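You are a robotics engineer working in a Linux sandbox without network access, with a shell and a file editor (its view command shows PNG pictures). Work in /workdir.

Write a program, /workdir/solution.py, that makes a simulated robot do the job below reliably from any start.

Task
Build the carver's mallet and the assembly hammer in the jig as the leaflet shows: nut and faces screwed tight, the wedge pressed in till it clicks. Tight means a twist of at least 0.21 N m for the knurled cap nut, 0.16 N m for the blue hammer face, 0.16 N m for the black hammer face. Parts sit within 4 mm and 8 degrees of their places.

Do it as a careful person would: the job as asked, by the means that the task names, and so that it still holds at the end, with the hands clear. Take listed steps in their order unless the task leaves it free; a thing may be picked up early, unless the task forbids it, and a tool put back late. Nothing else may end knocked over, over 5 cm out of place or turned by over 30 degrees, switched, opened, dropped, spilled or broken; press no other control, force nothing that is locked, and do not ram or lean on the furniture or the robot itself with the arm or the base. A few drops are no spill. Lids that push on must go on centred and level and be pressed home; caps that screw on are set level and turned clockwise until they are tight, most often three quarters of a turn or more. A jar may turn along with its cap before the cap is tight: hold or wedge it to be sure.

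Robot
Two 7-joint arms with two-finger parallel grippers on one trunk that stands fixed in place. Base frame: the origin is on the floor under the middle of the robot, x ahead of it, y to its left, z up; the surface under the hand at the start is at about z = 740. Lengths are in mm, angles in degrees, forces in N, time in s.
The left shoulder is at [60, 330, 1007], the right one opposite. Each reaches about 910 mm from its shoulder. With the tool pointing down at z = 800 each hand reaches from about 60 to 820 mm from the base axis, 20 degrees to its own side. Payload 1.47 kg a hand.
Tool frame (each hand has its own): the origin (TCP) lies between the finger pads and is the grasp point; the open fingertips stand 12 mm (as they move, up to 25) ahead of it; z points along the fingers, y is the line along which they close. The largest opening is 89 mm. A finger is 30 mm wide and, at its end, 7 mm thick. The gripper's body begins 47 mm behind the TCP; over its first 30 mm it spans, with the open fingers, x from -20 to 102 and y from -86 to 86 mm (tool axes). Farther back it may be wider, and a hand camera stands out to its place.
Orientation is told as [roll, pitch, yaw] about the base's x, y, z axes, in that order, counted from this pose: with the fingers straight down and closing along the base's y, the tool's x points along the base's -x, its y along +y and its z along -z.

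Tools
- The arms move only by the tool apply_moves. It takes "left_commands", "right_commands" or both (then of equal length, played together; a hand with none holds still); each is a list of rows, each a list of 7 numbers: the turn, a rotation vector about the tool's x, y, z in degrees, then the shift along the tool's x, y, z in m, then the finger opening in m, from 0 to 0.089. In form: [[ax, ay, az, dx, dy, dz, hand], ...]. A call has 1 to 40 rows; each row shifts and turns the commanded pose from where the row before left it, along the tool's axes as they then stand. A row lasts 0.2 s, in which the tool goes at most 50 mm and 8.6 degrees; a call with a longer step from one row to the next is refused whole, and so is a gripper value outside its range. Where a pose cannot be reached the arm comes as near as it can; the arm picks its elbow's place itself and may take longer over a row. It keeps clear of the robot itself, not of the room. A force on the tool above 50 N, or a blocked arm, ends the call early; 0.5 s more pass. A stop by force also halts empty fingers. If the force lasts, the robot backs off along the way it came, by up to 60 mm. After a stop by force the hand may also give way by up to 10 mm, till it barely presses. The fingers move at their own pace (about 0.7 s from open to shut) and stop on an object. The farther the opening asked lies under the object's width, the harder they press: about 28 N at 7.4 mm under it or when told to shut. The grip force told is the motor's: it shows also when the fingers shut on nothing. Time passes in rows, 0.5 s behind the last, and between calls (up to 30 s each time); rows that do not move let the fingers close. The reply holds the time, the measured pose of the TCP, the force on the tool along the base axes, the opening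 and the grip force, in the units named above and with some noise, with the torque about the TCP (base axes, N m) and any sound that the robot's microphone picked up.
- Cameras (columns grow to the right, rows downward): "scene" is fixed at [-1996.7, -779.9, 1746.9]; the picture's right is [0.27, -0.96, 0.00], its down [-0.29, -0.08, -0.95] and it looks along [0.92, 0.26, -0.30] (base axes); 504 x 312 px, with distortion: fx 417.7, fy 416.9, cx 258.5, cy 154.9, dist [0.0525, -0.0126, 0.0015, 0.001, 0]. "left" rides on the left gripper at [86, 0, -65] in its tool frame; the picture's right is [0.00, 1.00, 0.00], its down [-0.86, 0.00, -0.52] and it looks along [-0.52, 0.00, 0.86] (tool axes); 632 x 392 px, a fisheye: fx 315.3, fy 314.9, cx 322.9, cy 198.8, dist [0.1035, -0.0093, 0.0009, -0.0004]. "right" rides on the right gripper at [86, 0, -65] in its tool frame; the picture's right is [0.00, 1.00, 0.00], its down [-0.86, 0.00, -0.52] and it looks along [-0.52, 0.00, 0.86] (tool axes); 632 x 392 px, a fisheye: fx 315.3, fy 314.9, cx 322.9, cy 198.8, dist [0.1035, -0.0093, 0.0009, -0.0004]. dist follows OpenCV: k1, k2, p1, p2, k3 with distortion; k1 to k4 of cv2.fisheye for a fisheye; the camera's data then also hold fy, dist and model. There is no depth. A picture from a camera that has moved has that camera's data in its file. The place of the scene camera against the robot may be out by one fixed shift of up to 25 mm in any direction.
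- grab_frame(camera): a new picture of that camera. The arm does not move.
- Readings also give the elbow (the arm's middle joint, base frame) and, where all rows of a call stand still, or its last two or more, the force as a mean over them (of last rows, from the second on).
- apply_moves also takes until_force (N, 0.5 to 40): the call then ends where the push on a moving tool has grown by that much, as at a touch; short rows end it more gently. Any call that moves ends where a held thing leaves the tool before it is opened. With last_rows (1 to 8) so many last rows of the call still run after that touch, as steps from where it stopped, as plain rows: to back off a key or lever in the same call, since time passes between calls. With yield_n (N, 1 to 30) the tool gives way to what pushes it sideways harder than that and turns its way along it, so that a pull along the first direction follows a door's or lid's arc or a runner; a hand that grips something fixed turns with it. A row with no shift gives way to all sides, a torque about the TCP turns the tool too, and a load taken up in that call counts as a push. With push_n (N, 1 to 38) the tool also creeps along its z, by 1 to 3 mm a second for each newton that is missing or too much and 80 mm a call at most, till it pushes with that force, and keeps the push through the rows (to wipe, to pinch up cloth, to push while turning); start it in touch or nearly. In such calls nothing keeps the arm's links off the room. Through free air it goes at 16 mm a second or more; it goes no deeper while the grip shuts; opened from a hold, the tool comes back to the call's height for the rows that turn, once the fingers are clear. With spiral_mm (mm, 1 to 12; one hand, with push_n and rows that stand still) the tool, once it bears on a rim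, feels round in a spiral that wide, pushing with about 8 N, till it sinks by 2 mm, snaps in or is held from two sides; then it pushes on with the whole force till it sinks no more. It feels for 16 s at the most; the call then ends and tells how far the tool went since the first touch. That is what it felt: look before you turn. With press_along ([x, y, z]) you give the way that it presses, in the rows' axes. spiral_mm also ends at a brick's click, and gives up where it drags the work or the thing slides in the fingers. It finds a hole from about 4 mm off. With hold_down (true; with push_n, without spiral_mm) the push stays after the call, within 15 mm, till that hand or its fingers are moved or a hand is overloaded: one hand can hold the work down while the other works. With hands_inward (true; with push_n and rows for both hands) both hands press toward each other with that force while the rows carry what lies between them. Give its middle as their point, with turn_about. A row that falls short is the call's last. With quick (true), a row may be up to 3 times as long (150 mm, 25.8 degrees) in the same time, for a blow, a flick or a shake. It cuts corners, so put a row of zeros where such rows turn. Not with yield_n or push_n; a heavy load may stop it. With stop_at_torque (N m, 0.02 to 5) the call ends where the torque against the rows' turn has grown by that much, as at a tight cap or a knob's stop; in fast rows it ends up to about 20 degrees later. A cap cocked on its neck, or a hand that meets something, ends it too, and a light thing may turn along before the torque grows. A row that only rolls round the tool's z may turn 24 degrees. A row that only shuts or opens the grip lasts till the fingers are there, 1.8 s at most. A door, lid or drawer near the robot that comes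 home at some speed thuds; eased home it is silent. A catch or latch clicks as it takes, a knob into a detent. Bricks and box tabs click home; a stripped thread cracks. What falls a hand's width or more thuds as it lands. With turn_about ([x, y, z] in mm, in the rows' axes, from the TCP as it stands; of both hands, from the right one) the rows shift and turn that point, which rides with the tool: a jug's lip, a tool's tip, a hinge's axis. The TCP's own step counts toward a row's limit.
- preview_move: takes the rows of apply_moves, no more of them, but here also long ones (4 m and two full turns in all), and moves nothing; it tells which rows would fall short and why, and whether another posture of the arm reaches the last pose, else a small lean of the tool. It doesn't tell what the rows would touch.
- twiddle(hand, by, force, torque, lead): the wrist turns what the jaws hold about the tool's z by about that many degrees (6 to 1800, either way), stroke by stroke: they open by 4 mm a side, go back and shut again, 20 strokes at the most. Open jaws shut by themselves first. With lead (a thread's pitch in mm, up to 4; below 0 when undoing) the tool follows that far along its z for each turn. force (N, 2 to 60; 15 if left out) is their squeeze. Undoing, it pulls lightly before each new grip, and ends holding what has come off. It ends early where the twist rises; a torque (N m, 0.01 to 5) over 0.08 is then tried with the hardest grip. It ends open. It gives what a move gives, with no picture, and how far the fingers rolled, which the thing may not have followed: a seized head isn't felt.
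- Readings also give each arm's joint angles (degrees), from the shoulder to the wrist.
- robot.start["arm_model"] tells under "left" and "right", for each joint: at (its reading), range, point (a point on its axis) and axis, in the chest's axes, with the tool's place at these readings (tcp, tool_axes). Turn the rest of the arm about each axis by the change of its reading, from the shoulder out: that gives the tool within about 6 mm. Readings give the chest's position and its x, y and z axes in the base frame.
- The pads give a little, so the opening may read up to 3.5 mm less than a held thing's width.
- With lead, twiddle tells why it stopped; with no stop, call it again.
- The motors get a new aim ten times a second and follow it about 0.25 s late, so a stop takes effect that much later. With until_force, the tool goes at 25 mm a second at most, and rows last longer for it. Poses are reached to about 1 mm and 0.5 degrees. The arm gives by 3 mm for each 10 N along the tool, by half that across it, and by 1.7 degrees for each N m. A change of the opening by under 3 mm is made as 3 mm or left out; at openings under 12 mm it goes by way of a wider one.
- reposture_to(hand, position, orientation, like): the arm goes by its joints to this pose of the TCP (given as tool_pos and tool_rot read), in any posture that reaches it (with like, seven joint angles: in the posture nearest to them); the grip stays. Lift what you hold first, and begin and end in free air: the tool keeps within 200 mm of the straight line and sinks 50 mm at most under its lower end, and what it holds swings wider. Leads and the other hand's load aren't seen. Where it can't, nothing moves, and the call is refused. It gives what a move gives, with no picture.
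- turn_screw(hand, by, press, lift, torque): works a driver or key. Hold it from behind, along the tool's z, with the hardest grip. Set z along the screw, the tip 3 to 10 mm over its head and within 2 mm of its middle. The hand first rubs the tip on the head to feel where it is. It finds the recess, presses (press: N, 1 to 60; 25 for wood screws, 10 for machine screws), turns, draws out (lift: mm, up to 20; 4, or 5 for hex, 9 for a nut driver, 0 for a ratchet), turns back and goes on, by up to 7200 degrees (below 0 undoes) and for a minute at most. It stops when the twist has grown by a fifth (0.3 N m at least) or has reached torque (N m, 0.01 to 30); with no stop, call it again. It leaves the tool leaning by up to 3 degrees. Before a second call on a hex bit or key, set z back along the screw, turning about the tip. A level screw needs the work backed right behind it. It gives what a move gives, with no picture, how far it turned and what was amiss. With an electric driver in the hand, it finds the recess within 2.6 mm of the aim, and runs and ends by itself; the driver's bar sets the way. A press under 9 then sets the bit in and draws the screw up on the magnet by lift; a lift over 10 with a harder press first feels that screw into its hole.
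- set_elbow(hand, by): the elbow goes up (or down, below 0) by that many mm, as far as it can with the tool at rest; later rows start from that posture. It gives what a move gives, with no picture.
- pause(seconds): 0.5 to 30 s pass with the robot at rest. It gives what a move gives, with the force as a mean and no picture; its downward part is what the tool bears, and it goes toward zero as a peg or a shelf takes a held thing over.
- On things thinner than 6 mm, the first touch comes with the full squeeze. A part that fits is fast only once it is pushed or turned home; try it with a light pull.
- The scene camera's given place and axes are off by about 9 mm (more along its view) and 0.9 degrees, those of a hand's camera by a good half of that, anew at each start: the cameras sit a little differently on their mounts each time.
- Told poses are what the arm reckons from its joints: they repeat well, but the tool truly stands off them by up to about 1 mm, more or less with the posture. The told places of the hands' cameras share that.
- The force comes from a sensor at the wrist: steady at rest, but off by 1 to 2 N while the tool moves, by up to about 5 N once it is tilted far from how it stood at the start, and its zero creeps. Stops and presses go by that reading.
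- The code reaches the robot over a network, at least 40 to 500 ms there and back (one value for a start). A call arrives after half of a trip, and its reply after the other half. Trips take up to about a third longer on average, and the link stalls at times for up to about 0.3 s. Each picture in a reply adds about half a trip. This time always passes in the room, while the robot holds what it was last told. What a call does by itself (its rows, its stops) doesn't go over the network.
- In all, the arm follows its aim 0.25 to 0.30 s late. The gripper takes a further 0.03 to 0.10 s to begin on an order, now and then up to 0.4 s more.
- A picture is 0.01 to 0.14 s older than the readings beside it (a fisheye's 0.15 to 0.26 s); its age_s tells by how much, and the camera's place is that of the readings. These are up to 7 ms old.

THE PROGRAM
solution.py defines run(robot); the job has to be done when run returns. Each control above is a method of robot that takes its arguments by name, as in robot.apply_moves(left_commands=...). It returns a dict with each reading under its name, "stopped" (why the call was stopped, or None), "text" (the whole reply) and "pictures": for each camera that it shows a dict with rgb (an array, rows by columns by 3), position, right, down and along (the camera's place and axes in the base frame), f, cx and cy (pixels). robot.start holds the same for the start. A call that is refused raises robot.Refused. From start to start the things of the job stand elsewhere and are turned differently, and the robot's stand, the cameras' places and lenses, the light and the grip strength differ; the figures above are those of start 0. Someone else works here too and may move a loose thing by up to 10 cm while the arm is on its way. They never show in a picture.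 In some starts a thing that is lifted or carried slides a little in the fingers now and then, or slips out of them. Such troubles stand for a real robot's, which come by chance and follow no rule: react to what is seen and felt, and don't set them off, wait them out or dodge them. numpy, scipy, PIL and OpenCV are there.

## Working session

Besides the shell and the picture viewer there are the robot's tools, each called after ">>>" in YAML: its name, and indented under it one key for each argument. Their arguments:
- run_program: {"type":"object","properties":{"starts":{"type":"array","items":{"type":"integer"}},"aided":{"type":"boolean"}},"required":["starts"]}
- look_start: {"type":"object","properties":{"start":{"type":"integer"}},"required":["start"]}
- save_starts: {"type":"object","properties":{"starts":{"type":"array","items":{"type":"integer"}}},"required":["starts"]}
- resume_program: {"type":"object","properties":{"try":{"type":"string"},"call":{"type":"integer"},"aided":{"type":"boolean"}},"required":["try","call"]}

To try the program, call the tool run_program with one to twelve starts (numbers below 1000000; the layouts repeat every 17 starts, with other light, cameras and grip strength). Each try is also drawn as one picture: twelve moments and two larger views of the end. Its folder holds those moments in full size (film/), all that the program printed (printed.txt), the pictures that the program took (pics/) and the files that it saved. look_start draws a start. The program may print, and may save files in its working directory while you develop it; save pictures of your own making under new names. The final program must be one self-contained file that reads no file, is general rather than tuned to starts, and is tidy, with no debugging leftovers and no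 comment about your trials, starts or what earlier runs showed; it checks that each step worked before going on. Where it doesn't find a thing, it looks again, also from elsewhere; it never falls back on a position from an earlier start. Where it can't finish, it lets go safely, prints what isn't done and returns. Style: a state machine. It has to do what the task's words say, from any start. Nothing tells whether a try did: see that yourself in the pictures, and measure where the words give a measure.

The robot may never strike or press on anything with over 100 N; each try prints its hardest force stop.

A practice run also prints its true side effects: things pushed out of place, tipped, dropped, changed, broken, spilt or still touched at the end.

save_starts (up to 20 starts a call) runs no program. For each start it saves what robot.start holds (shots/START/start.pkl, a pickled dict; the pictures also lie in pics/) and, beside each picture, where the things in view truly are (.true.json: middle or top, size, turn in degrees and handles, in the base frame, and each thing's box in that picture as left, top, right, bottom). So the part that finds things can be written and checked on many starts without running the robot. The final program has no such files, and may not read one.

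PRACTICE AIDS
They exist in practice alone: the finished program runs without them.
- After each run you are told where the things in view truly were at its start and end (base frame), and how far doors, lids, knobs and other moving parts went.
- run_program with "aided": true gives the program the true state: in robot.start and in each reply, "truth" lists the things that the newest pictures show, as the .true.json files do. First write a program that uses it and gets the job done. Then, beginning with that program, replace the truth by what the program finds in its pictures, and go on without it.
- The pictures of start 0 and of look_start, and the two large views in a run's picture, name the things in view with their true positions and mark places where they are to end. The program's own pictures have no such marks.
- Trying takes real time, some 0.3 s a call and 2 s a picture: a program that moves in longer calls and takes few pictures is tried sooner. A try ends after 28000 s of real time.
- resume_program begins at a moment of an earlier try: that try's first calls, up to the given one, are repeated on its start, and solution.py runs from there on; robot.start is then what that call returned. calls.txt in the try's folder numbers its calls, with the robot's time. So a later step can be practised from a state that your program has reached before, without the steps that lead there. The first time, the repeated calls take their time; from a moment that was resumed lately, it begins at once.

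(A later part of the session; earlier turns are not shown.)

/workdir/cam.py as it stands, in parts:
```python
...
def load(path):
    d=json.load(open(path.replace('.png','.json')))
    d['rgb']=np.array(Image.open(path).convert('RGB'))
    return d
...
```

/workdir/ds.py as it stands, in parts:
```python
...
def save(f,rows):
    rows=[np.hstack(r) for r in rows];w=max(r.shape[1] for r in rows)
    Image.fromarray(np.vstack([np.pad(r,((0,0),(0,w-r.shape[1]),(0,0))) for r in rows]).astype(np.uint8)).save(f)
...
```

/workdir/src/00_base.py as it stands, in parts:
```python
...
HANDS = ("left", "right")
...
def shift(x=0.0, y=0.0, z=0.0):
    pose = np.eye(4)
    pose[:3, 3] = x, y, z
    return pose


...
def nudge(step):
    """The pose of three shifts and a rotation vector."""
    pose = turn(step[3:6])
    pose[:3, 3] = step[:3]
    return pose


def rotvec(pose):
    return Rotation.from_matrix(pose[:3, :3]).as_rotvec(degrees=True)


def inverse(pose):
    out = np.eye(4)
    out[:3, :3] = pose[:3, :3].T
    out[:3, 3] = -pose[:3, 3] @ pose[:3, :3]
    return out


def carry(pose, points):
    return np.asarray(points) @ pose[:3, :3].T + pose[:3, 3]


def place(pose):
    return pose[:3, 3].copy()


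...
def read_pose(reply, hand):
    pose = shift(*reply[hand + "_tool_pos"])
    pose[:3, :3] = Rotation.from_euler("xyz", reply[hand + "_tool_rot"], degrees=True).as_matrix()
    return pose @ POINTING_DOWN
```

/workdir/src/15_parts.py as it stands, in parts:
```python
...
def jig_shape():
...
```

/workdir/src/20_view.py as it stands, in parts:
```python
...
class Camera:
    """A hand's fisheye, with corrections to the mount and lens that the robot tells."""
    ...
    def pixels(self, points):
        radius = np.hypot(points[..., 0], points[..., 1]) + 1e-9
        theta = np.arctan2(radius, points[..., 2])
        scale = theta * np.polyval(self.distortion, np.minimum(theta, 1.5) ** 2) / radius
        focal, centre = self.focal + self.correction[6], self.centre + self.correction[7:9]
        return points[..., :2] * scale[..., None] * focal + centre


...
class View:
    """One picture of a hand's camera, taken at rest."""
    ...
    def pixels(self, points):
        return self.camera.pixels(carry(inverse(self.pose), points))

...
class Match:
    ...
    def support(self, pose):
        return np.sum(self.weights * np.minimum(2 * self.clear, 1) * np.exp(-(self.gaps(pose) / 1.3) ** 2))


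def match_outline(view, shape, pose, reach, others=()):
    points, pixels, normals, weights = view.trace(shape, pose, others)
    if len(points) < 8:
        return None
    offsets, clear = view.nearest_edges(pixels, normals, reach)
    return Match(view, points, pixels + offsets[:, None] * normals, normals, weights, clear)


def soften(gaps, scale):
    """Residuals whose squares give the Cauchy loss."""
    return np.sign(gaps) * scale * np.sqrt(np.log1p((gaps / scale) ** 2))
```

View /workdir/start0/pics/000_scene.png

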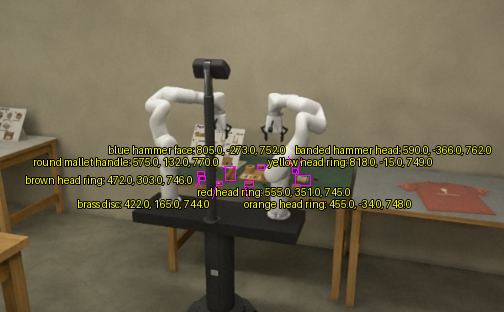

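View /workdir/start0/pics/000_left.png

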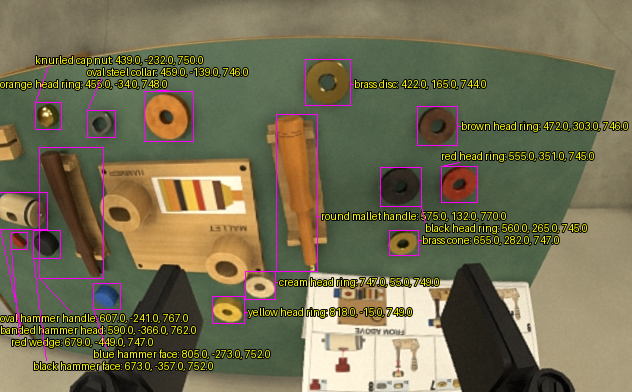

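View /workdir/start0/pics/000_right.png

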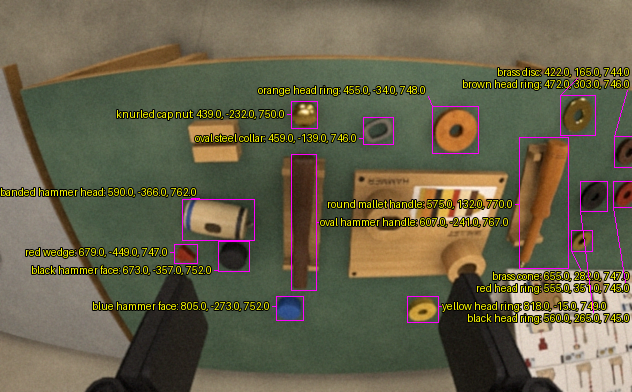

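```bash
cd /workdir && python3 tab.py; cat tab.py; cat mont.py; ls shots/0 shots/0/pics; cat shots/0/pics/000_left.true.json | head -60; python3 -c "import cv2,numpy,scipy,sys;print(cv2.__version__,numpy.__version__,scipy.__version__,sys.version)"
```

```text
round mallet handle
   0 [575, 132, 770] [32, 32, 235] -84 90 
   1 [488, 25, 770] [32, 32, 235] -94 90 
   2 [589, 70, 770] [32, 32, 235] -91 90 
   3 [528, 186, 770] [32, 32, 235] -85 90 
   4 [522, 180, 770] [32, 32, 235] -91 90 
   5 [481, 111, 770] [32, 32, 235] -80 90 
   6 [527, 228, 770] [32, 32, 235] -88 90 
   7 [384, 129, 770] [32, 32, 235] -87 90 
   8 [552, 78, 770] [32, 32, 235] -97 90 
   9 [473, 140, 770] [32, 32, 235] -87 90 
   10 [525, 167, 770] [32, 32, 235] -80 90 
   11 [472, 130, 770] [32, 32, 235] -91 90 
   12 [572, 75, 770] [32, 32, 235] -79 90 
   13 [522, 230, 770] [32, 32, 235] -91 90 
   14 [547, 138, 770] [32, 32, 235] -91 90 
   15 [535, 174, 770] [32, 32, 235] -93 90 
   16 [444, 178, 770] [32, 32, 235] -80 90 
brass cone
   0 [655, 282, 747] [43, 43, 14] -17 0 
   1 [356, 304, 747] [43, 43, 14] -122 0 
   2 [426, 125, 747] [43, 43, 14] -73 0 
   3 [463, 471, 747] [43, 43, 14] -102 0 
   4 [463, 363, 747] [43, 43, 14] -113 0 
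   5 [396, 439, 747] [43, 43, 14] 175 0 
   6 [546, 299, 747] [43, 43, 14] -17 0 
   7 [332, 268, 747] [43, 43, 14] 164 0 
   8 [501, 421, 747] [43, 43, 14] -69 0 
   9 [346, 17, 747] [43, 43, 14] -146 0 
   10 [403, 438, 747] [43, 43, 14] 102 0 
   11 [346, 224, 747] [43, 43, 14] -162 0 
   12 [750, 44, 747] [43, 43, 14] -8 0 
   13 [391, 81, 747] [43, 43, 14] 104 0 
   14 [617, 316, 747] [43, 43, 14] 72 0 
   15 [712, 318, 747] [43, 43, 14] 144 0 
   16 [529, 346, 747] [43, 43, 14] 35 0 
brown head ring
   0 [472, 303, 746] [47, 47, 12] 63 0 
   1 [353, 229, 746] [47, 47, 12] 8 0 
   2 [648, 256, 746] [47, 47, 12] 54 0 
   3 [636, 318, 746] [47, 47, 12] -3 0 
   4 [362, 159, 746] [47, 47, 12] 15 0 
   5 [578, 393, 746] [47, 47, 12] -138 0 
   6 [582, 419, 746] [47, 47, 12] 160 0 
   7 [364, 453, 746] [47, 47, 12] 4 0 
   8 [751, 321, 746] [47, 47, 12] 20 0 
   9 [320, 266, 746] [47, 47, 12] -117 0 
   10 [477, 478, 746] [47, 47, 12] 128 0 
   11 [456, 398, 746] [47, 47, 12] 113 0 
   12 [613, 366, 746] [47, 47, 12] -122 0 
   13 [708, 319, 746] [47, 47, 12] -107 0 
   14 [694, 257, 746] [47, 47, 12] -65 0 
   15 [616, 366, 746] [47, 47, 12] 108 0 
   16 [502, 447, 746] [47, 47, 12] -46 0 
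cream head ring
   0 [747, 55, 749] [50, 50, 18] -97 0 
   1 [671, 96, 749] [50, 50, 18] 150 0 
   2 [643, 147, 749] [50, 50, 18] 114 0 
   3 [740, 354, 749] [50, 50, 18] 68 0 
   4 [559, 506, 749] [50, 50, 18] -112 0 
   5 [680, 359, 749] [50, 50, 18] -54 0 
   6 [428, 408, 749] [50, 50, 18] 2 0 
   7 [672, 32, 749] [50, 50, 18] -109 0 
   8 [773, 1, 749] [50, 50, 18] -85 0 
   9 [643, 172, 749] [50, 50, 18] 128 0 
   10 [505, 354, 749] [50, 50, 18] 106 0 
   11 [713, -55, 749] [50, 50, 18] 11 0 
   12 [790, -33, 749] [50, 50, 18] 3 0 
   13 [761, -43, 749] [50, 50, 18] -152 0 
   14 [388, 362, 749] [50, 50, 18] -64 0 
   15 [705, 219, 749] [50, 50, 18] 31 0 
   16 [595, 260, 749] [50, 50, 18] -96 0 
red head ring
   0 [555, 351, 745] [52, 52, 10] -122 0 
   1 [317, -2, 745] [52, 52, 10] -108 0 
   2 [435, 244, 745] [52, 52, 10] 136 0 
   3 [687, 490, 745] [52, 52, 10] -147 0 
   4 [688, 197, 745] [52, 52, 10] 68 0 
   5 [353, 305, 745] [52, 52, 10] -33 0 
   6 [427, 320, 745] [52, 52, 10] 176 0 
   7 [256, 263, 745] [52, 52, 10] -110 0 
   8 [471, 193, 745] [52, 52, 10] -109 0 
   9 [468, 374, 745] [52, 52, 10] -149 0 
   10 [393, 297, 745] [52, 52, 10] -151 0 
   11 [305, 148, 745] [52, 52, 10] 87 0 
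   12 [573, 268, 745] [52, 52, 10] -94 0 
   13 [598, 325, 745] [52, 52, 10] 176 0 
   14 [489, 270, 745] [52, 52, 10] -80 0 
   15 [601, 279, 745] [52, 52, 10] -17 0 
   16 [387, 372, 745] [52, 52, 10] 11 0 
yellow head ring
   0 [818, -15, 749] [54, 54, 18] -93 0 
   1 [715, -85, 749] [54, 54, 18] -133 0 
   2 [823, -40, 749] [54, 54, 18] -145 0 
   3 [552, 376, 749] [54, 54, 18] -16 0 
   4 [574, 289, 749] [54, 54, 18] 59 0 
   5 [505, 216, 749] [54, 54, 18] -103 0 
   6 [711, 87, 749] [54, 54, 18] -3 0 
   7 [620, 118, 749] [54, 54, 18] 158 0 
   8 [776, -142, 749] [54, 54, 18] -66 0 
   9 [555, 216, 749] [54, 54, 18] -90 0 
   10 [667, 279, 749] [54, 54, 18] -159 0 
   11 [357, 25, 749] [54, 54, 18] -144 0 
   12 [597, 169, 749] [54, 54, 18] -178 0 
   13 [465, 453, 749] [54, 54, 18] -63 0 
   14 [715, 117, 749] [54, 54, 18] -6 0 
   15 [699, 60, 749] [54, 54, 18] 138 0 
   16 [308, 387, 749] [54, 54, 18] 93 0 
black head ring
   0 [560, 265, 745] [56, 56, 10] -100 0 
   1 [475, 227, 745] [56, 56, 10] -149 0 
   2 [473, 340, 745] [56, 56, 10] -93 0 
   3 [711, 186, 745] [56, 56, 10] -80 0 
   4 [736, -8, 745] [56, 56, 10] -11 0 
   5 [526, 312, 745] [56, 56, 10] -3 0 
   6 [741, 185, 745] [56, 56, 10] -27 0 
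   7 [457, 239, 745] [56, 56, 10] -74 0 
   8 [595, 239, 745] [56, 56, 10] -131 0 
   9 [569, 301, 745] [56, 56, 10] -32 0 
   10 [668, 409, 745] [56, 56, 10] -150 0 
   11 [659, 169, 745] [56, 56, 10] -90 0 
   12 [660, 252, 745] [56, 56, 10] -21 0 
   13 [618, 446, 745] [56, 56, 10] -83 0 
   14 [616, 234, 745] [56, 56, 10] -178 0 
   15 [514, 277, 745] [56, 56, 10] 116 0 
   16 [358, 478, 745] [56, 56, 10] 152 0 
orange head ring
   0 [455, -34, 748] [58, 58, 16] -78 0 
   1 [423, 124, 748] [58, 58, 16] -62 0 
   2 [543, 249, 748] [58, 58, 16] -167 0 
   3 [477, 289, 748] [58, 58, 16] -73 0 
   4 [347, 281, 748] [58, 58, 16] -4 0 
   5 [443, 350, 748] [58, 58, 16] 8 0 
   6 [672, 440, 748] [58, 58, 16] -168 0 
   7 [535, 356, 748] [58, 58, 16] -15 0 
   8 [747, 133, 748] [58, 58, 16] -18 0 
   9 [453, 233, 748] [58, 58, 16] 34 0 
   10 [506, 258, 748] [58, 58, 16] 169 0 
   11 [552, 247, 748] [58, 58, 16] 121 0 
   12 [748, 296, 748] [58, 58, 16] 165 0 
   13 [371, 538, 748] [58, 58, 16] -169 0 
   14 [726, -101, 748] [58, 58, 16] -105 0 
   15 [403, 293, 748] [58, 58, 16] 132 0 
   16 [378, 265, 748] [58, 58, 16] -97 0 
brass disc
   0 [422, 165, 744] [52, 52, 8] -103 0 
   1 [533, 105, 744] [52, 52, 8] -72 0 
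   2 [429, -30, 744] [52, 52, 8] 125 0 
   3 [402, 86, 744] [52, 52, 8] -17 0 
   4 [372, 11, 744] [52, 52, 8] -16 0 
   5 [658, 125, 744] [52, 52, 8] 78 0 
   6 [365, 128, 744] [52, 52, 8] -8 0 
   7 [321, 46, 744] [52, 52, 8] 77 0 
   8 [463, -16, 744] [52, 52, 8] -29 0 
   9 [311, 118, 744] [52, 52, 8] -172 0 
   10 [358, 213, 744] [52, 52, 8] 105 0 
   11 [301, -69, 744] [52, 52, 8] -84 0 
   12 [449, -81, 744] [52, 52, 8] -36 0 
   13 [456, 314, 744] [52, 52, 8] 37 0 
   14 [396, 21, 744] [52, 52, 8] 175 0 
   15 [363, 147, 744] [52, 52, 8] -28 0 
   16 [335, 3, 744] [52, 52, 8] -98 0 
oval hammer handle
   0 [607, -241, 767] [32, 23, 237] -93 90 
   1 [526, -362, 767] [32, 23, 237] -90 90 
   2 [516, -275, 767] [32, 23, 237] -86 90 
   3 [625, -182, 767] [32, 23, 237] -103 90 
   4 [552, -185, 767] [32, 23, 237] -81 90 
   5 [648, -236, 767] [32, 23, 237] -91 90 
   6 [586, -147, 767] [32, 23, 237] -93 90 
   7 [433, -214, 767] [32, 23, 237] -92 90 
   8 [540, -274, 767] [32, 23, 237] -102 90 
   9 [431, -225, 767] [32, 23, 237] -80 90 
   10 [495, -192, 767] [32, 23, 237] -94 90 
   11 [472, -234, 767] [32, 23, 237] -110 90 
   12 [604, -262, 767] [32, 23, 237] -92 90 
   13 [499, -131, 767] [32, 23, 237] -96 90 
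   14 [484, -244, 767] [32, 23, 237] -91 90 
   15 [554, -200, 767] [32, 23, 237] -83 90 
   16 [455, -194, 767] [32, 23, 237] -88 90 
oval steel collar
   0 [459, -139, 746] [38, 27, 12] -64 0 
   1 [354, -302, 746] [38, 27, 12] 69 0 
   2 [424, -179, 746] [38, 27, 12] 129 0 
   3 [471, 72, 746] [38, 27, 12] -121 0 
   4 [388, -87, 746] [38, 27, 12] -135 0 
   5 [793, -58, 746] [38, 27, 12] -50 0 
   6 [406, -82, 746] [38, 27, 12] 33 0 
   7 [277, -276, 746] [38, 27, 12] 22 0 
   8 [447, -186, 746] [38, 27, 12] 148 0 
   9 [669, -132, 746] [38, 27, 12] -102 0 
   10 [740, -96, 746] [38, 27, 12] -114 0 
   11 [390, -74, 746] [38, 27, 12] 161 0 
   12 [741, -461, 746] [38, 27, 12] 7 0 
   13 [393, 156, 746] [38, 27, 12] -44 0 
   14 [377, 257, 746] [38, 27, 12] 99 0 
   15 [389, 63, 746] [38, 27, 12] -98 0 
   16 [361, -83, 746] [38, 27, 12] -38 0 
banded hammer head
   0 [590, -366, 762] [44, 50, 108] 3 90 
   1 [466, -465, 762] [44, 50, 108] 26 90 
   2 [563, -422, 762] [44, 50, 108] 42 90 
   3 [565, -338, 762] [44, 50, 108] 21 90 
   4 [521, -367, 762] [44, 50, 108] 12 90 
   5 [504, -374, 762] [44, 50, 108] 42 90 
   6 [531, -279, 762] [44, 50, 108] 43 90 
   7 [437, -359, 762] [44, 50, 108] 30 90 
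   8 [554, -402, 762] [44, 50, 108] 24 90 
   9 [458, -370, 762] [44, 50, 108] 23 90 
   10 [506, -309, 762] [44, 50, 108] 7 90 
   11 [492, -397, 762] [44, 50, 108] 9 90 
   12 [587, -390, 762] [44, 50, 108] 38 90 
   13 [511, -258, 762] [44, 50, 108] 13 90 
   14 [510, -408, 762] [44, 50, 108] 39 90 
   15 [517, -340, 762] [44, 50, 108] 8 90 
   16 [484, -308, 762] [44, 50, 108] 31 90 
knurled cap nut
   0 [439, -232, 750] [32, 32, 20] -155 0 
   1 [345, 149, 750] [32, 32, 20] 120 0 
   2 [794, -118, 750] [32, 32, 20] -165 0 
   3 [438, -72, 750] [32, 32, 20] -59 0 
   4 [421, 75, 750] [32, 32, 20] 94 0 
   5 [368, 227, 750] [32, 32, 20] -74 0 
   6 [417, 50, 750] [32, 32, 20] -44 0 
   7 [314, -40, 750] [32, 32, 20] -115 0 
   8 [468, -95, 750] [32, 32, 20] 98 0 
   9 [348, -85, 750] [32, 32, 20] 108 0 
   10 [361, -114, 750] [32, 32, 20] -29 0 
   11 [299, -149, 750] [32, 32, 20] 103 0 
   12 [428, 186, 750] [32, 32, 20] 52 0 
   13 [402, -30, 750] [32, 32, 20] 127 0 
   14 [529, 203, 750] [32, 32, 20] 92 0 
   15 [422, -67, 750] [32, 32, 20] 135 0 
   16 [640, 183, 750] [32, 32, 20] -178 0 
red wedge
   0 [679, -449, 747] [32, 14, 33] -144 90 
   1 [373, -129, 747] [32, 14, 33] -11 90 
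   2 [672, -518, 747] [32, 14, 33] -109 90 
   3 [462, -206, 747] [32, 14, 33] -14 90 
   4 [717, -116, 747] [32, 14, 33] 115 90 
   5 [619, -403, 747] [32, 14, 33] 145 90 
   6 [430, -151, 747] [32, 14, 33] -97 90 
   7 [358, -290, 747] [32, 14, 33] 59 90 
   8 [653, -572, 747] [32, 14, 33] 121 90 
   9 [472, -489, 747] [32, 14, 33] -134 90 
   10 [396, 68, 747] [32, 14, 33] 65 90 
   11 [301, -384, 747] [32, 14, 33] 42 90 
   12 [787, -330, 747] [32, 14, 33] 96 90 
   13 [589, -232, 747] [32, 14, 33] -3 90 
   14 [594, -379, 747] [32, 14, 33] -109 90 
   15 [340, -281, 747] [32, 14, 33] 64 90 
   16 [651, -401, 747] [32, 14, 33] 121 90 
blue hammer face
   0 [805, -273, 752] [46, 46, 24] -109 0 
   1 [557, -598, 752] [46, 46, 24] -174 0 
   2 [869, -235, 752] [46, 46, 24] -49 0 
   3 [815, -129, 752] [46, 46, 24] 21 0 
   4 [425, -398, 752] [46, 46, 24] -132 0 
   5 [697, -411, 752] [46, 46, 24] 127 0 
   6 [604, -412, 752] [46, 46, 24] 86 0 
   7 [532, -470, 752] [46, 46, 24] 96 0 
   8 [686, -474, 752] [46, 46, 24] 83 0 
   9 [721, -373, 752] [46, 46, 24] -153 0 
   10 [692, -307, 752] [46, 46, 24] 47 0 
   11 [716, -425, 752] [46, 46, 24] 2 0 
   12 [498, -524, 752] [46, 46, 24] 173 0 
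   13 [586, -323, 752] [46, 46, 24] -6 0 
   14 [676, -247, 752] [46, 46, 24] 82 0 
   15 [736, -260, 752] [46, 46, 24] -179 0 
   16 [485, -426, 752] [46, 46, 24] 89 0 
black hammer face
   0 [673, -357, 752] [46, 46, 25] -87 180 
   1 [623, -443, 752] [46, 46, 25] -62 180 
   2 [676, -291, 752] [46, 46, 25] -94 180 
   3 [793, -213, 752] [46, 46, 25] -121 180 
   4 [743, -281, 752] [46, 46, 25] -128 180 
   5 [585, -322, 752] [46, 46, 25] -91 180 
   6 [650, -267, 752] [46, 46, 25] -114 180 
   7 [564, -280, 752] [46, 46, 25] -90 180 
   8 [706, -391, 752] [46, 46, 25] -102 180 
   9 [664, -269, 752] [46, 46, 25] -93 180 
   10 [590, -311, 752] [46, 46, 25] -101 180 
   11 [643, -258, 752] [46, 46, 25] -130 180 
   12 [675, -359, 752] [46, 46, 25] -88 180 
   13 [726, -198, 752] [46, 46, 25] -75 180 
   14 [712, -330, 752] [46, 46, 25] -61 180 
   15 [595, -302, 752] [46, 46, 25] -115 180 
   16 [583, -318, 752] [46, 46, 25] -115 180 
0 [435.4, 157.6, 1057.5] [412.2, -209.4, 1073.0] [0.1, -0.2, 1007.1] [-1996.7  -779.9  1746.9] 315.3 (392, 632, 3)
1 [454.5, 87.9, 1034.8] [416.9, -202.1, 1078.2] [-0.1, 0.0, 1007.0] [-1092.5  -855.1  2141.2] 315.3 (392, 632, 3)
2 [442.2, 136.9, 1042.8] [458.3, -219.8, 1001.7] [-0.1, -0.1, 1007.2] [-1137.8 -1021.5  1524.4] 315.3 (392, 632, 3)
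3 [365.0, 142.5, 1082.7] [446.1, -122.8, 1034.8] [-0.2, -0.0, 1007.0] [ -219.4 -1422.3  1464.6] 315.3 (392, 632, 3)
4 [424.9, 182.5, 1013.2] [378.1, -101.6, 1066.6] [-0.2, 0.0, 1006.9] [-1654.7  -707.5  1400.8] 315.3 (392, 632, 3)
5 [404.9, 223.7, 1041.9] [371.5, -123.9, 1092.0] [0.0, 0.1, 1007.1] [-488.  -678.7 2311.6] 315.3 (392, 632, 3)
6 [414.4, 207.0, 1088.6] [437.6, -152.0, 1056.2] [-0.0, -0.0, 1007.0] [-1103.8  -695.7  2065.8] 315.3 (392, 632, 3)
7 [432.9, 163.8, 1056.2] [394.6, -241.4, 1081.6] [-0.1, 0.1, 1007.1] [-190.5 -817.3 2182.5] 315.3 (392, 632, 3)
8 [377.8, 103.2, 1078.6] [419.8, -195.1, 1049.2] [0.1, 0.1, 1006.9] [-1389.8  -556.1  2240.7] 315.3 (392, 632, 3)
9 [432.6, 165.9, 1033.2] [423.4, -187.3, 1083.7] [0.0, -0.0, 1007.0] [-1596.4  -435.2  2196.5] 315.3 (392, 632, 3)
10 [430.6, 240.4, 1012.7] [449.0, -112.2, 1034.6] [-0.0, -0.0, 1007.0] [-2048.3  -683.3  1709.5] 315.3 (392, 632, 3)
11 [442.2, 137.6, 1057.4] [439.4, -220.0, 1043.4] [0.1, 0.0, 1007.1] [-1681.2  -441.1  2022.7] 315.3 (392, 632, 3)
12 [438.0, 149.1, 1057.6] [421.2, -192.0, 1036.0] [-0.1, 0.2, 1006.9] [-1684.2  -826.   1191.5] 315.3 (392, 632, 3)
13 [353.0, 169.2, 1105.7] [431.6, -168.1, 1002.6] [0.2, 0.1, 1007.1] [-1329.2 -1191.8  1408.4] 315.3 (392, 632, 3)
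14 [415.6, 204.1, 1060.5] [363.4, -146.9, 1099.8] [-0.1, -0.1, 1007.1] [   23.4 -1066.8  1586.7] 315.3 (392, 632, 3)
15 [419.3, 196.2, 1050.4] [361.0, -151.5, 1084.6] [0.1, -0.0, 1007.0] [-1267.8  -930.   1194.3] 315.3 (392, 632, 3)
16 [404.3, 225.8, 1043.4] [387.3, -57.1, 1063.8] [-0.0, -0.0, 1007.1] [-1677.   -730.   1445.6] 315.3 (392, 632, 3)
import json,pickle,collections
T=collections.defaultdict(dict)
for s in range(17):
    for c in ['left','right','scene']:
        for t in json.load(open(f'shots/{s}/pics/000_{c}.true.json'))['things']:
            T[t['name']][s]=t
for n in T:
    print(n)
    for s,t in T[n].items(): print('  ',s,[int(x) for x in t['centre']],[int(x) for x in t['size']],int(t['yaw']),t['tilt'],{k:v for k,v in t.items() if k not in('name','centre','size','yaw','tilt','box','foot_top_z')} or '')
for s in range(17):
    d=pickle.load(open(f'shots/{s}/start.pkl','rb'))
    print(s,d['left_tool_pos'],d['right_tool_pos'],d['chest position'],d['pictures']['scene']['position'],d['pictures']['left']['f'],d['pictures']['left']['rgb'].shape)
import sys
from PIL import Image, ImageDraw
# usage: mont.py out cols scale files...
out,cols,sc=sys.argv[1],int(sys.argv[2]),float(sys.argv[3]);fs=sys.argv[4:]
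ims=[Image.open(f).convert('RGB') for f in fs]
ims=[(i if 'scene' in f or 'film' in f else i.rotate(180)).resize((int(i.width*sc),int(i.height*sc)),Image.LANCZOS) for i,f in zip(ims,fs)]
w=max(i.width for i in ims);h=max(i.height for i in ims)
W=Image.new('RGB',(w*cols,h*((len(ims)+cols-1)//cols)))
for k,i in enumerate(ims):
    ImageDraw.Draw(i).text((3,3),'/'.join(fs[k].split('/')[-3::2]),fill=(255,255,0))
    W.paste(i,(k%cols*w,k//cols*h))
W.save(out)
shots/0:
pics
start.pkl

shots/0/pics:
000_left.json
000_left.png
000_left.true.json
000_right.json
000_right.png
000_right.true.json
000_scene.json
000_scene.png
000_scene.true.json
{"time_s": 0.0, "things": [{"name": "round mallet handle", "centre": [575.0, 132.0, 770.0], "size": [32.0, 32.0, 235.0], "yaw": -84.0, "tilt": 90, "foot_top_z": [751.0, 788.0], "box": [276, 114, 317, 271]}, {"name": "brass cone", "centre": [655.0, 282.0, 747.0], "size": [43.0, 43.0, 14.0], "yaw": -17.0, "tilt": 0, "foot_top_z": [740.0, 754.0], "box": [389, 230, 418, 255]}, {"name": "brown head ring", "centre": [472.0, 303.0, 746.0], "size": [47.0, 47.0, 12.0], "yaw": 63.0, "tilt": 0, "foot_top_z": [740.0, 752.0], "box": [417, 106, 457, 145]}, {"name": "cream head ring", "centre": [747.0, 55.0, 749.0], "size": [50.0, 50.0, 18.0], "yaw": -97.0, "tilt": 0, "foot_top_z": [740.0, 758.0], "box": [245, 271, 275, 299]}, {"name": "red head ring", "centre": [555.0, 351.0, 745.0], "size": [52.0, 52.0, 10.0], "yaw": -122.0, "tilt": 0, "foot_top_z": [740.0, 750.0], "box": [441, 166, 477, 202]}, {"name": "yellow head ring", "centre": [818.0, -15.0, 749.0], "size": [54.0, 54.0, 18.0], "yaw": -93.0, "tilt": 0, "foot_top_z": [740.0, 758.0], "box": [212, 296, 244, 323]}, {"name": "black head ring", "centre": [560.0, 265.0, 745.0], "size": [56.0, 56.0, 10.0],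 "yaw": -100.0, "tilt": 0, "foot_top_z": [740.0, 750.0], "box": [380, 167, 421, 206]}, {"name": "orange head ring", "centre": [455.0, -34.0, 748.0], "size": [58.0, 58.0, 16.0], "yaw": -78.0, "tilt": 0, "foot_top_z": [740.0, 756.0], "box": [144, 91, 193, 141]}, {"name": "brass disc", "centre": [422.0, 165.0, 744.0], "size": [52.0, 52.0, 8.0], "yaw": -103.0, "tilt": 0, "foot_top_z": [740.0, 748.0], "box": [305, 59, 350, 105]}, {"name": "oval hammer handle", "centre": [607.0, -241.0, 767.0], "size": [32.0, 23.0, 237.0], "yaw": -93.0, "tilt": 90, "foot_top_z": [755.0, 780.0], "box": [39, 147, 103, 278]}, {"name": "oval steel collar", "centre": [459.0, -139.0, 746.0], "size": [38.0, 27.0, 12.0], "yaw": -64.0, "tilt": 0, "foot_top_z": [740.0, 752.0], "box": [87, 110, 115, 137]}, {"name": "banded hammer head", "centre": [590.0, -366.0, 762.0], "size": [44.0, 50.0, 108.0], "yaw": 3.0, "tilt": 90, "foot_top_z": [740.0, 784.0], "box": [-6, 192, 47, 229]}, {"name": "knurled cap nut", "centre": [439.0, -232.0, 750.0], "size": [32.0, 32.0, 20.0], "yaw": -155.0, "tilt": 0, "foot_top_z": [740.0, 760.0], "box": [35, 102, 61, 129]}, {"name": "red wedge", "centre": [679.0, -449.0, 747.0], "size": [32.0, 14.0, 33.0], "yaw": -144.0, "tilt": 90, "foot_top_z": [740.0, 754.0], "box": [11, 232, 27, 249]}, {"name": "blue hammer face", "centre": [805.0, -273.0, 752.0], "size": [46.0, 46.0, 24.0], "yaw": -109.0, "tilt": 0, "foot_top_z": [740.0, 764.0], "box": [93, 283, 120, 309]}, {"name": "black hammer face", "centre": [673.0, -357.0, 752.0], "size": [46.0, 46.0, 25.0], "yaw": -87.0, "tilt": 180, "foot_top_z": [740.0, 764.0], "box": [33, 230, 60, 258]}]}4.12.0 2.3.5 1.16.1 3.13.15 (main, Aug  5 2026, 12:25:43) [GCC 15.3.0]
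```

```bash
cd /workdir && cat > a5.py <<'EOF'
exec(open('ds.py').read())
S=pickle.load(open('runs/005_start0/shots.pkl','rb'))
for i,(tag,h,r,p,t) in enumerate(S): print(i,tag,h,r[h+'_tool_pos'],r[h+'_tool_rot'],p.get('age_s'))
ims=[np.ascontiguousarray(p['rgb'][::-1,::-1]) for tag,h,r,p,t in S if tag in('leaf','block')]
ims.append(ims[-1]*0)
save('v/a.png',[ims[:2],ims[2:4],ims[4:6]])
print(S[0][3].keys(), S[0][2].keys())
print(S[0][2]['text'])
EOF
python3 a5.py
```

```text
0 jig left [577.5, -20.9, 917.8] [0.2, 35.0, 145.9] 0.156
1 jig left [549.8, -1.5, 844.0] [0.1, 54.8, 146.0] 0.163
2 jig left [612.0, -43.5, 857.8] [-0.2, 14.9, 145.8] 0.172
3 jig left [584.0, -60.1, 881.1] [-0.1, 30.0, -164.3] 0.17
4 jig left [635.6, -14.6, 891.5] [0.1, 0.2, -114.0] 0.159
5 jig left [586.6, 17.6, 897.3] [0.1, -10.1, -64.1] 0.156
6 jig left [617.1, -12.3, 881.3] [0.1, 29.9, 95.9] 0.16
7 jig left [593.9, -78.2, 891.7] [0.1, 0.0, 46.0] 0.172
8 jig left [544.8, -45.1, 897.5] [0.1, -10.0, -4.0] 0.183
9 jig left [498.9, -41.8, 862.5] [0.1, -30.1, -4.2] 0.152
10 leaf left [603.8, 251.1, 954.8] [-0.1, 70.0, 179.8] 0.179
11 leaf left [591.3, 352.1, 921.3] [1.2, 79.8, -158.9] 0.155
12 leaf left [635.9, 176.2, 982.5] [0.0, 60.2, 170.1] 0.173
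13 leaf left [699.5, 249.6, 860.9] [0.0, 45.2, 180.0] 0.157
14 jig right [572.2, -72.4, 916.7] [0.2, 35.0, -153.4] 0.23
15 jig right [542.4, -87.6, 842.9] [0.2, 54.9, -153.0] 0.221
16 jig right [608.7, -55.0, 857.6] [-0.1, 15.1, -153.5] 0.25
17 jig right [609.5, -87.6, 880.3] [-0.2, 29.9, -103.5] 0.237
18 jig right [596.9, -20.8, 891.1] [0.3, 0.1, -53.7] 0.232
19 jig right [546.1, -46.5, 897.3] [0.1, -10.0, -3.6] 0.247
20 jig right [584.7, -33.6, 880.3] [0.0, 30.1, 156.4] 0.227
21 jig right [631.5, -85.0, 891.2] [-0.1, 0.1, 106.6] 0.232
22 jig right [580.5, -112.3, 897.3] [0.0, -10.0, 56.7] 0.233
23 jig right [555.4, -151.1, 863.2] [0.1, -30.2, 56.5] 0.251
24 block right [429.6, -348.8, 783.2] [-0.2, 30.1, 179.8] 0.246
25 hand right [469.0, -30.9, 1072.6] [-179.6, 60.1, 90.3] 0.227
26 hand right [469.0, -30.9, 1072.6] [-179.6, 60.1, 90.3] 0.228
dict_keys(['position', 'right', 'down', 'along', 'f', 'cx', 'cy', 'fy', 'dist', 'model', 'age_s', 'rgb']) dict_keys(['stopped', 'text', 'time', 'left_tool_pos', 'left_tool_rot', 'left_contact_force', 'left_mean force', 'left_moment', 'left_opening', 'left_grasp_force', 'left_joint angles', 'left_elbow', 'right_tool_pos', 'right_tool_rot', 'right_contact_force', 'right_mean force', 'right_moment', 'right_opening', 'right_grasp_force', 'right_joint angles', 'right_elbow', 'chest position', 'chest axes', 'truth'])
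time: 8.4
left_tool_pos: [577.5, -20.9, 917.8]
left_tool_rot: [0.2, 35.0, 145.9]
left_contact_force: [0.1, -0.3, -0.1]
left_mean force: [0.04, -0.21, -0.19]
left_moment: [0.0, 0.04, 0.03]
left_opening: 88.8
left_grasp_force: 0.1
left_joint angles: [34.8, 16.0, -0.5, 121.0, 1.5, 8.0, -1.3]
left_elbow: [168.1, 256.1, 1274.1]
right_tool_pos: [329.9, -519.7, 1099.8]
right_tool_rot: [0.1, 0.0, 144.9]
right_contact_force: [0.0, 0.0, 0.0]
right_mean force: [0.07, -0.08, 0.04]
right_moment: [0.01, -0.01, 0.0]
right_opening: 88.8
right_grasp_force: 0.0
right_joint angles: [-33.5, -28.3, -1.1, 121.7, -0.6, 86.6, 0.6]
right_elbow: [-17.9, -280.0, 1290.0]
chest position: [0.1, -0.2, 1007.1]
chest axes: [[1.0, 0.0, 0.0], [0.0, 1.0, 0.0], [0.0, 0.0, 1.0]]
```

View /workdir/v/a.png

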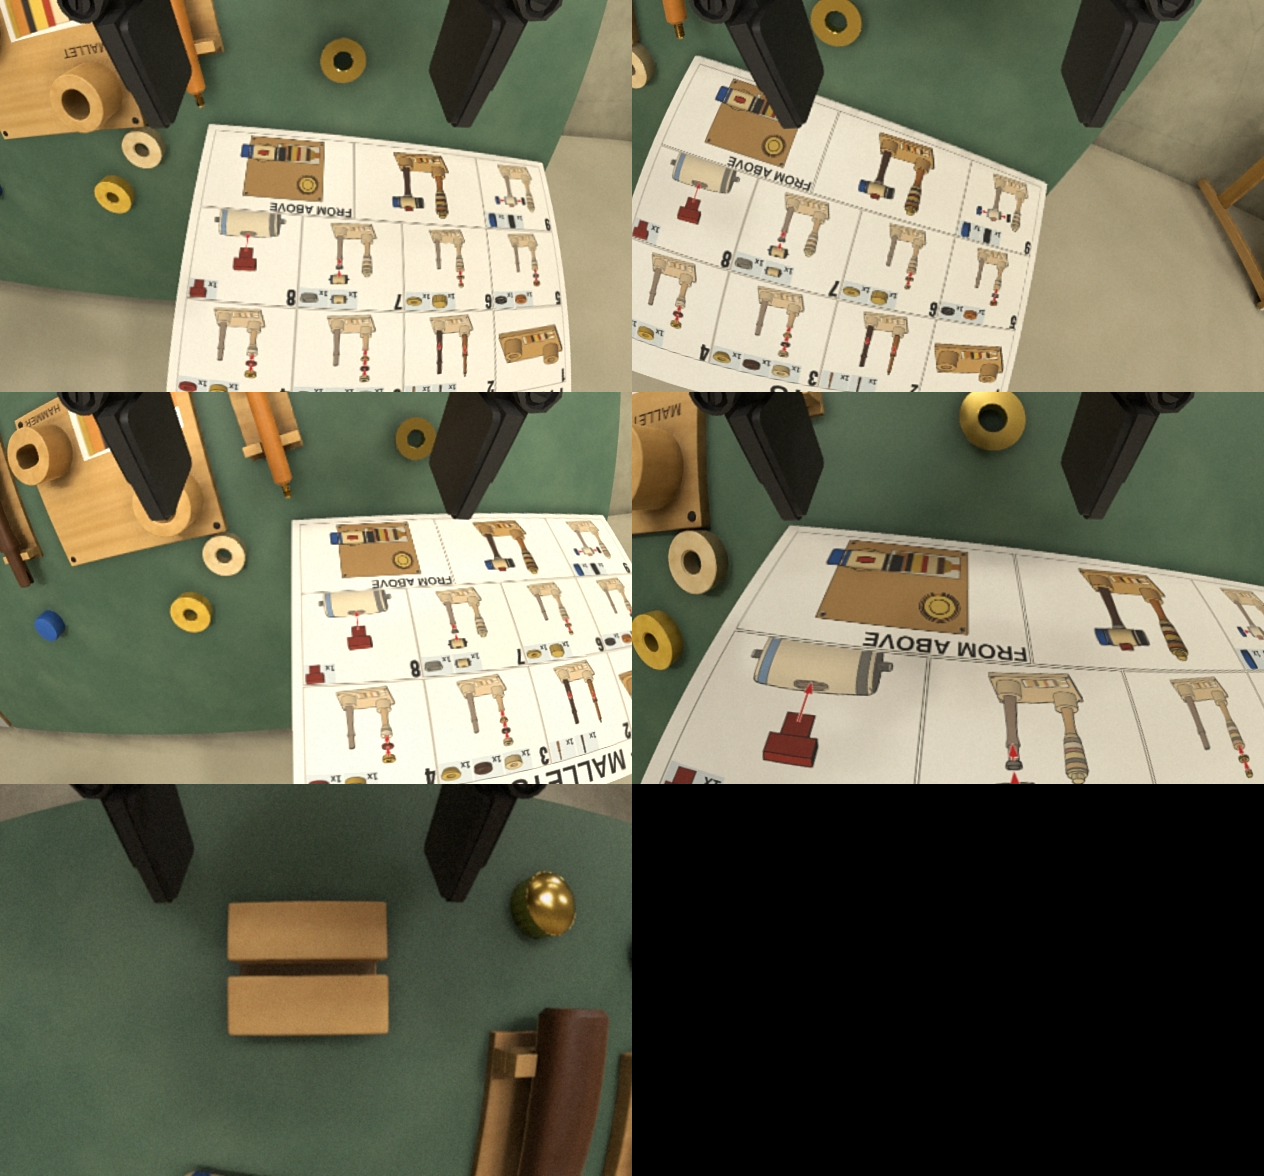

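```bash
cd /workdir && python3 - <<'EOF'
s=open('src/20_view.py').read()
i=s.index('def soften')
s=s[:i]+'''def fit(views, shape, pose, doubt, reaches=(5, 3, 2), others=(), frame=None, cameras=()):
    """Moves a shape, and corrects the given cameras, till its outline lies on the pictures' edges.

    Doubt: how far it may shift along and turn about the axes of the frame.
    Returns the pose and the share of the outline that the pictures bear out.
    """
    frame = shift(*place(pose)) if frame is None else frame
    start = inverse(frame) @ pose
    doubt = np.concatenate([doubt] + [camera.DOUBT for camera in cameras])
    state = np.concatenate([np.zeros(6)] + [camera.correction for camera in cameras])
    free = np.flatnonzero(doubt)

    def adopt(values):
        for camera, correction in zip(cameras, values[6:].reshape(-1, len(Camera.DOUBT))):
            camera.correction = correction.copy()
        return frame @ nudge(values) @ start

    def gaps(values):
        trial = adopt(values)
        return np.concatenate([match.gaps(trial) for match in matches])

    for reach in reaches:
        matches = [match for match in (match_outline(view, shape, pose, reach, others) for view in views) if match]
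        if not matches:
            return pose, 0.0
        now = gaps(state)
        slopes = np.array([gaps(state + 0.01 * way) - now for way in np.eye(len(state))[free]]).T / 0.01
        trust, step = np.concatenate([match.weights * match.clear for match in matches]), np.zeros(len(free))
        for scale in (reach, reach / 2, reach / 3):
            weighted = slopes.T * trust / (1 + ((now + slopes @ step) / scale) ** 2)
            step = -np.linalg.solve(weighted @ slopes + np.diag(doubt[free] ** -2.0),
                                    weighted @ now + state[free] / doubt[free] ** 2)
        state[free] += step
        pose = adopt(state)
    return pose, sum(match.support(pose) for match in matches) / sum(match.weights.sum() for match in matches)


'''
open('src/20_view.py','w').write(s)
EOF
cat > a5.py <<'EOF'
exec(open('ds.py').read())
import time
S=pickle.load(open('runs/005_start0/shots.pkl','rb'))
st=pickle.load(open('shots/0/start.pkl','rb'))
cams={h:Camera(st['pictures'][h],read_pose(st,h)) for h in HANDS}
V=[]
for tag,h,r,p,t in S:
    v=View(cams[h],p['rgb'],read_pose(r,h),88.8);v.raw=p['rgb'];v.tag=tag;V.append(v)
V0=[View(cams[h],st['pictures'][h]['rgb'],read_pose(st,h),88.8) for h in HANDS]
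JS=jig_shape()
def cal(vs,z=3):
    for c in cams.values():c.correction=np.zeros(9)
    t=time.time();po,sup=fit(vs,JS,shift(620,-50,740),(8,8,z,.2,.2,2),(10,7,5,3,2,1.5),cameras=list(cams.values()))
    print(round(time.time()-t,1),place(po),rotvec(po),round(sup,2),[carry(inverse(c.mount),[-10,0,20]) for c in cams.values()])
    return po
if __name__=='__main__':
    jv=[v for v in V if v.tag=='jig']
    J=cal(jv);print([c.correction for c in cams.values()])
    pickle.dump(({h:c.correction for h,c in cams.items()},J),open('cal5.pkl','wb'))
    for i,v in enumerate(V):
        if v.tag=='jig':
            p,s=fit([v],JS,J,(3,3,3,.01,.01,1),(2,1.5));print(i,place(p)-place(J),rotvec(inverse(J)@p)[2].round(2),round(s,2))
    cal(jv,.3)
    for ids in ([0,1,4,7],[1,4,7],[1,3,6],[0,1,3,6],[1,4,7,9],[1,5,7],[1,2,3,6],[1,9]):
        print(ids,end=' ');cal(V0+[V[i] for i in ids]+[V[i+14] for i in ids])
EOF
python3 a5.py
```

```text
2.3 [620.   -49.42 741.39] [-0.03  0.15  0.09] 0.65 [array([ -1.46,  36.4 , 119.17]), array([ -1.11,  43.43, 118.93])]
[array([ 0.3 ,  0.49,  2.76, -0.69,  0.36,  0.16,  1.26,  1.07,  1.99]), array([ 1.45, -4.7 ,  3.75, -0.35, -0.38,  0.52, -3.25,  0.42, -4.18])]
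0 [ 0.5  -0.11 -0.33] 0.07 0.95
1 [0.41 0.34 0.46] 0.14 0.92
2 [ 0.32 -0.23  0.46] 0.07 0.9
3 [ 0.36 -0.25  0.13] 0.03 0.9
4 [ 0.38 -0.03 -0.02] -0.02 0.92
5 [0.64 0.06 0.27] -0.01 0.92
6 [0.66 0.04 0.08] 0.12 0.89
7 [ 0.57 -0.01  0.42] 0.01 0.92
8 [0.64 0.02 0.32] 0.03 0.92
9 [ 0.08 -0.09  0.23] -0.05 0.88
14 [-1.97 -0.01 -0.92] -0.15 0.89
15 [-1.53  0.21 -0.76] -0.02 0.85
16 [-1.05 -0.31 -0.84] -0.35 0.85
17 [-1.49  0.3  -0.6 ] -0.2 0.84
18 [-1.13  0.4  -0.64] -0.25 0.86
19 [-1.78  0.35 -0.53] -0.21 0.85
20 [-1.51 -0.13 -1.01] -0.15 0.87
21 [-1.53  0.   -0.46] -0.22 0.82
22 [-1.93 -0.45 -0.12] -0.18 0.87
23 [-1.98 -0.33 -0.54] -0.15 0.74
2.2 [620.01 -49.42 741.31] [-0.03  0.16  0.1 ] 0.65 [array([ -1.47,  36.39, 119.26]), array([ -1.14,  43.42, 118.92])]
[0, 1, 4, 7] 1.1 [620.31 -49.49 740.82] [-0.08  0.25  0.13] 0.72 [array([ -0.63,  36.92, 119.16]), array([ -1.36,  42.12, 116.97])]
[1, 4, 7] 0.9 [620.31 -49.4  740.73] [-0.09  0.18  0.37] 0.7 [array([ -0.67,  36.52, 118.1 ]), array([ -1.45,  41.77, 117.63])]
[1, 3, 6] 0.9 [619.75 -49.46 740.66] [-0.01  0.06 -0.13] 0.73 [array([ -0.58,  36.19, 117.43]), array([ -0.67,  41.66, 119.87])]
[0, 1, 3, 6] 1.1 [619.62 -49.57 740.59] [ 0.1   0.09 -0.27] 0.77 [array([ -0.82,  36.23, 118.04]), array([ -0.77,  41.12, 119.4 ])]
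[1, 4, 7, 9] 1.1 [620.04 -49.38 741.33] [-0.09  0.2   0.23] 0.7 [array([ -0.79,  36.72, 118.53]), array([  0.02,  40.59, 120.57])]
[1, 5, 7] 0.9 [620.37 -49.31 741.62] [-0.04  0.09  0.28] 0.72 [array([ -0.49,  36.98, 118.55]), array([  0.09,  41.82, 120.25])]
[1, 2, 3, 6] 1.1 [619.53 -49.57 741.16] [-0.04  0.02 -0.08] 0.75 [array([ -0.58,  36.21, 116.83]), array([ -0.29,  41.65, 122.29])]
[1, 9] 0.7 [620.45 -49.52 740.91] [-0.05  0.22  0.12] 0.74 [array([ -0.6 ,  36.69, 117.8 ]), array([ -1.62,  43.48, 119.8 ])]
```

```bash
cd /workdir && cat > a6.py <<'EOF'
__name__='x'
exec(open('a5.py').read())
def cal1(h,vs,z=3,rp=.2):
    c=cams[h];c.correction=np.zeros(9)
    t=time.time();po,sup=fit(vs,JS,shift(620,-50,740),(8,8,z,rp,rp,2),(10,7,5,3,2,1.5,1.5),cameras=[c])
    print(round(time.time()-t,1),place(po),rotvec(po),round(sup,2),carry(inverse(c.mount),[-10,0,20]),c.pixels(carry(inverse(c.mount),[-10,0,20])),c.correction)
    return po
out={}
for k,h in enumerate(HANDS):
    o=14*k
    J=cal1(h,V[o:o+10]);out[h]=(cams[h].correction,J)
    for i in range(o,o+10):
        p,s=fit([V[i]],JS,J,(3,3,3,.01,.01,1),(2,1.5));print(i,place(p)-place(J),rotvec(inverse(J)@p)[2].round(2),round(s,2))
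    for ids in ([0,1,4,7],[1,4,7],[1,3,6],[0,1,3,6],[1,4,7,9],[1,5,7],[1,2,3,6],[1,9]):
        print(ids,end=' ');cal1(h,[V0[k]]+[V[i+o] for i in ids])
pickle.dump(out,open('cal5.pkl','wb'))
EOF
python3 a6.py
```

```text
1.2 [620.59 -49.47 741.5 ] [-0.04  0.06  0.1 ] 0.9 [ -0.71  37.41 117.51] [320.8  296.53] [-0.08  0.19  4.21 -0.35  0.2   0.22 -0.46 -0.23 -0.11]
0 [ 0.02 -0.14 -0.35] 0.01 0.95
1 [0.13 0.28 0.16] 0.06 0.92
2 [-0.17 -0.15  0.08] 0.02 0.91
3 [-0.1  -0.13 -0.07] -0.04 0.9
4 [-0.22  0.09 -0.19] -0.05 0.92
5 [0.02 0.11 0.08] -0.03 0.92
6 [ 0.13 -0.08 -0.12] 0.03 0.9
7 [ 0.01 -0.02  0.22] -0.05 0.92
8 [0.05 0.05 0.15] -0.03 0.92
9 [-0.43 -0.07  0.06] -0.07 0.89
[0, 1, 4, 7] 0.6 [620.56 -49.42 741.52] [-0.02  0.11  0.2 ] 0.9 [ -0.51  37.33 118.42] [320.81 296.09] [-0.34  0.21  3.32 -0.37  0.2   0.12  0.72 -0.76 -0.01]
[1, 4, 7] 0.5 [620.6  -49.33 741.52] [-0.01  0.09  0.21] 0.9 [ -0.15  37.5  118.2 ] [320.87 296.22] [-0.48  0.22  3.49 -0.29  0.09  0.11  0.62 -1.65 -0.45]
[1, 3, 6] 0.5 [620.65 -49.67 741.4 ] [-0.08  0.07  0.23] 0.88 [ -0.59  37.64 117.77] [320.52 296.76] [-0.26  0.08  3.92 -0.29  0.19  0.1   0.09 -0.83 -0.44]
[0, 1, 3, 6] 0.6 [620.63 -49.72 741.4 ] [-0.08  0.09  0.22] 0.89 [ -0.78  37.57 117.91] [320.41 296.68] [-0.15  0.07  3.8  -0.33  0.23  0.1   0.15 -0.44 -0.24]
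[1, 4, 7, 9] 0.6 [620.59 -49.34 741.46] [-0.03  0.08  0.19] 0.9 [ -0.11  37.48 118.03] [320.91 296.24] [-0.5   0.27  3.64 -0.27  0.09  0.13  0.49 -1.69 -0.47]
[1, 5, 7] 0.5 [620.74 -49.35 741.39] [0.02 0.13 0.2 ] 0.91 [ -0.13  37.65 118.07] [321.09 296.7 ] [-0.53  0.    3.63 -0.32  0.11  0.13  0.8  -1.47 -0.5 ]
[1, 2, 3, 6] 0.6 [620.62 -49.68 741.64] [-0.06  0.08  0.27] 0.89 [ -0.35  37.6  117.87] [320.78 296.72] [-0.45  0.02  3.84 -0.34  0.16  0.07 -0.13 -1.21 -0.23]
[1, 9] 0.4 [621.71 -49.72 740.19] [-0.23  0.11  0.37] 0.89 [ -0.06  37.79 115.56] [321.53 299.05] [-0.96 -0.11  6.15 -0.31  0.21 -0.1  -0.58 -1.21 -0.1 ]
1.2 [618.47 -49.28 740.29] [-0.07  0.21  0.23] 0.88 [  0.1   40.99 121.14] [322.34 302.31] [-0.25 -2.85  1.71 -0.62 -0.25  0.24 -0.25 -0.82 -0.27]
14 [-0.14 -0.04 -0.52] -0.0 0.92
15 [-0.28  0.13  0.21] 0.02 0.91
16 [ 0.11 -0.15  0.14] -0.05 0.91
17 [-0.13  0.22  0.09] -0.01 0.88
18 [ 0.31 -0.07  0.08] -0.06 0.91
19 [0.02 0.06 0.12] 0.01 0.9
20 [ 0.1  -0.07 -0.27] 0.01 0.91
21 [ 0.05  0.08 -0.02] -0.05 0.89
22 [-0.14 -0.21  0.09] 0.09 0.89
23 [-0.21  0.01  0.05] 0.18 0.84
[0, 1, 4, 7] 0.6 [618.58 -49.23 740.23] [-0.05  0.12  0.36] 0.88 [ -0.06  41.16 120.21] [322.06 302.7 ] [-0.3  -2.65  2.52 -0.45 -0.21  0.09 -1.3  -0.7  -0.71]
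[1, 4, 7] 0.5 [618.58 -49.21 740.21] [-0.06  0.12  0.41] 0.88 [ -0.03  41.33 120.82] [322.24 302.78] [-0.52 -2.9   1.93 -0.48 -0.13  0.04 -0.38 -0.59 -0.84]
[1, 3, 6] 0.5 [618.3  -49.31 739.73] [-0.14  0.12  0.63] 0.88 [ -0.29  40.22 120.55] [321.72 301.65] [-0.4  -2.13  2.32 -0.65 -0.13 -0.16 -0.32 -0.43  0.48]
[0, 1, 3, 6] 0.6 [618.28 -49.34 739.78] [-0.1   0.12  0.57] 0.89 [ -0.39  40.04 119.94] [321.52 301.59] [-0.15 -1.9   2.91 -0.62 -0.19 -0.1  -1.23 -0.39  0.66]
[1, 4, 7, 9] 0.6 [618.56 -49.22 740.12] [-0.12  0.1   0.44] 0.86 [  0.    41.43 121.01] [322.34 302.8 ] [-0.61 -2.97  1.73 -0.47 -0.11  0.01  0.   -0.58 -1.04]
[1, 5, 7] 0.5 [618.48 -49.17 740.16] [-0.13  0.17  0.42] 0.88 [  0.02  40.94 120.79] [322.29 302.43] [-0.58 -2.62  2.   -0.53 -0.13  0.05 -0.28 -0.67 -0.31]
[1, 2, 3, 6] 0.6 [618.28 -49.34 740.14] [-0.13  0.14  0.58] 0.88 [ -0.05  40.39 121.3 ] [322.15 301.6 ] [-0.64 -2.41  1.6  -0.69 -0.12 -0.11  0.15 -0.63  0.47]
[1, 9] 0.4 [618.19 -49.3  740.37] [-0.32  0.01  0.55] 0.87 [ -0.39  40.76 121.48] [321.84 301.77] [-0.51 -2.55  1.34 -0.58 -0.03 -0.13  0.35 -0.08 -0.17]
```

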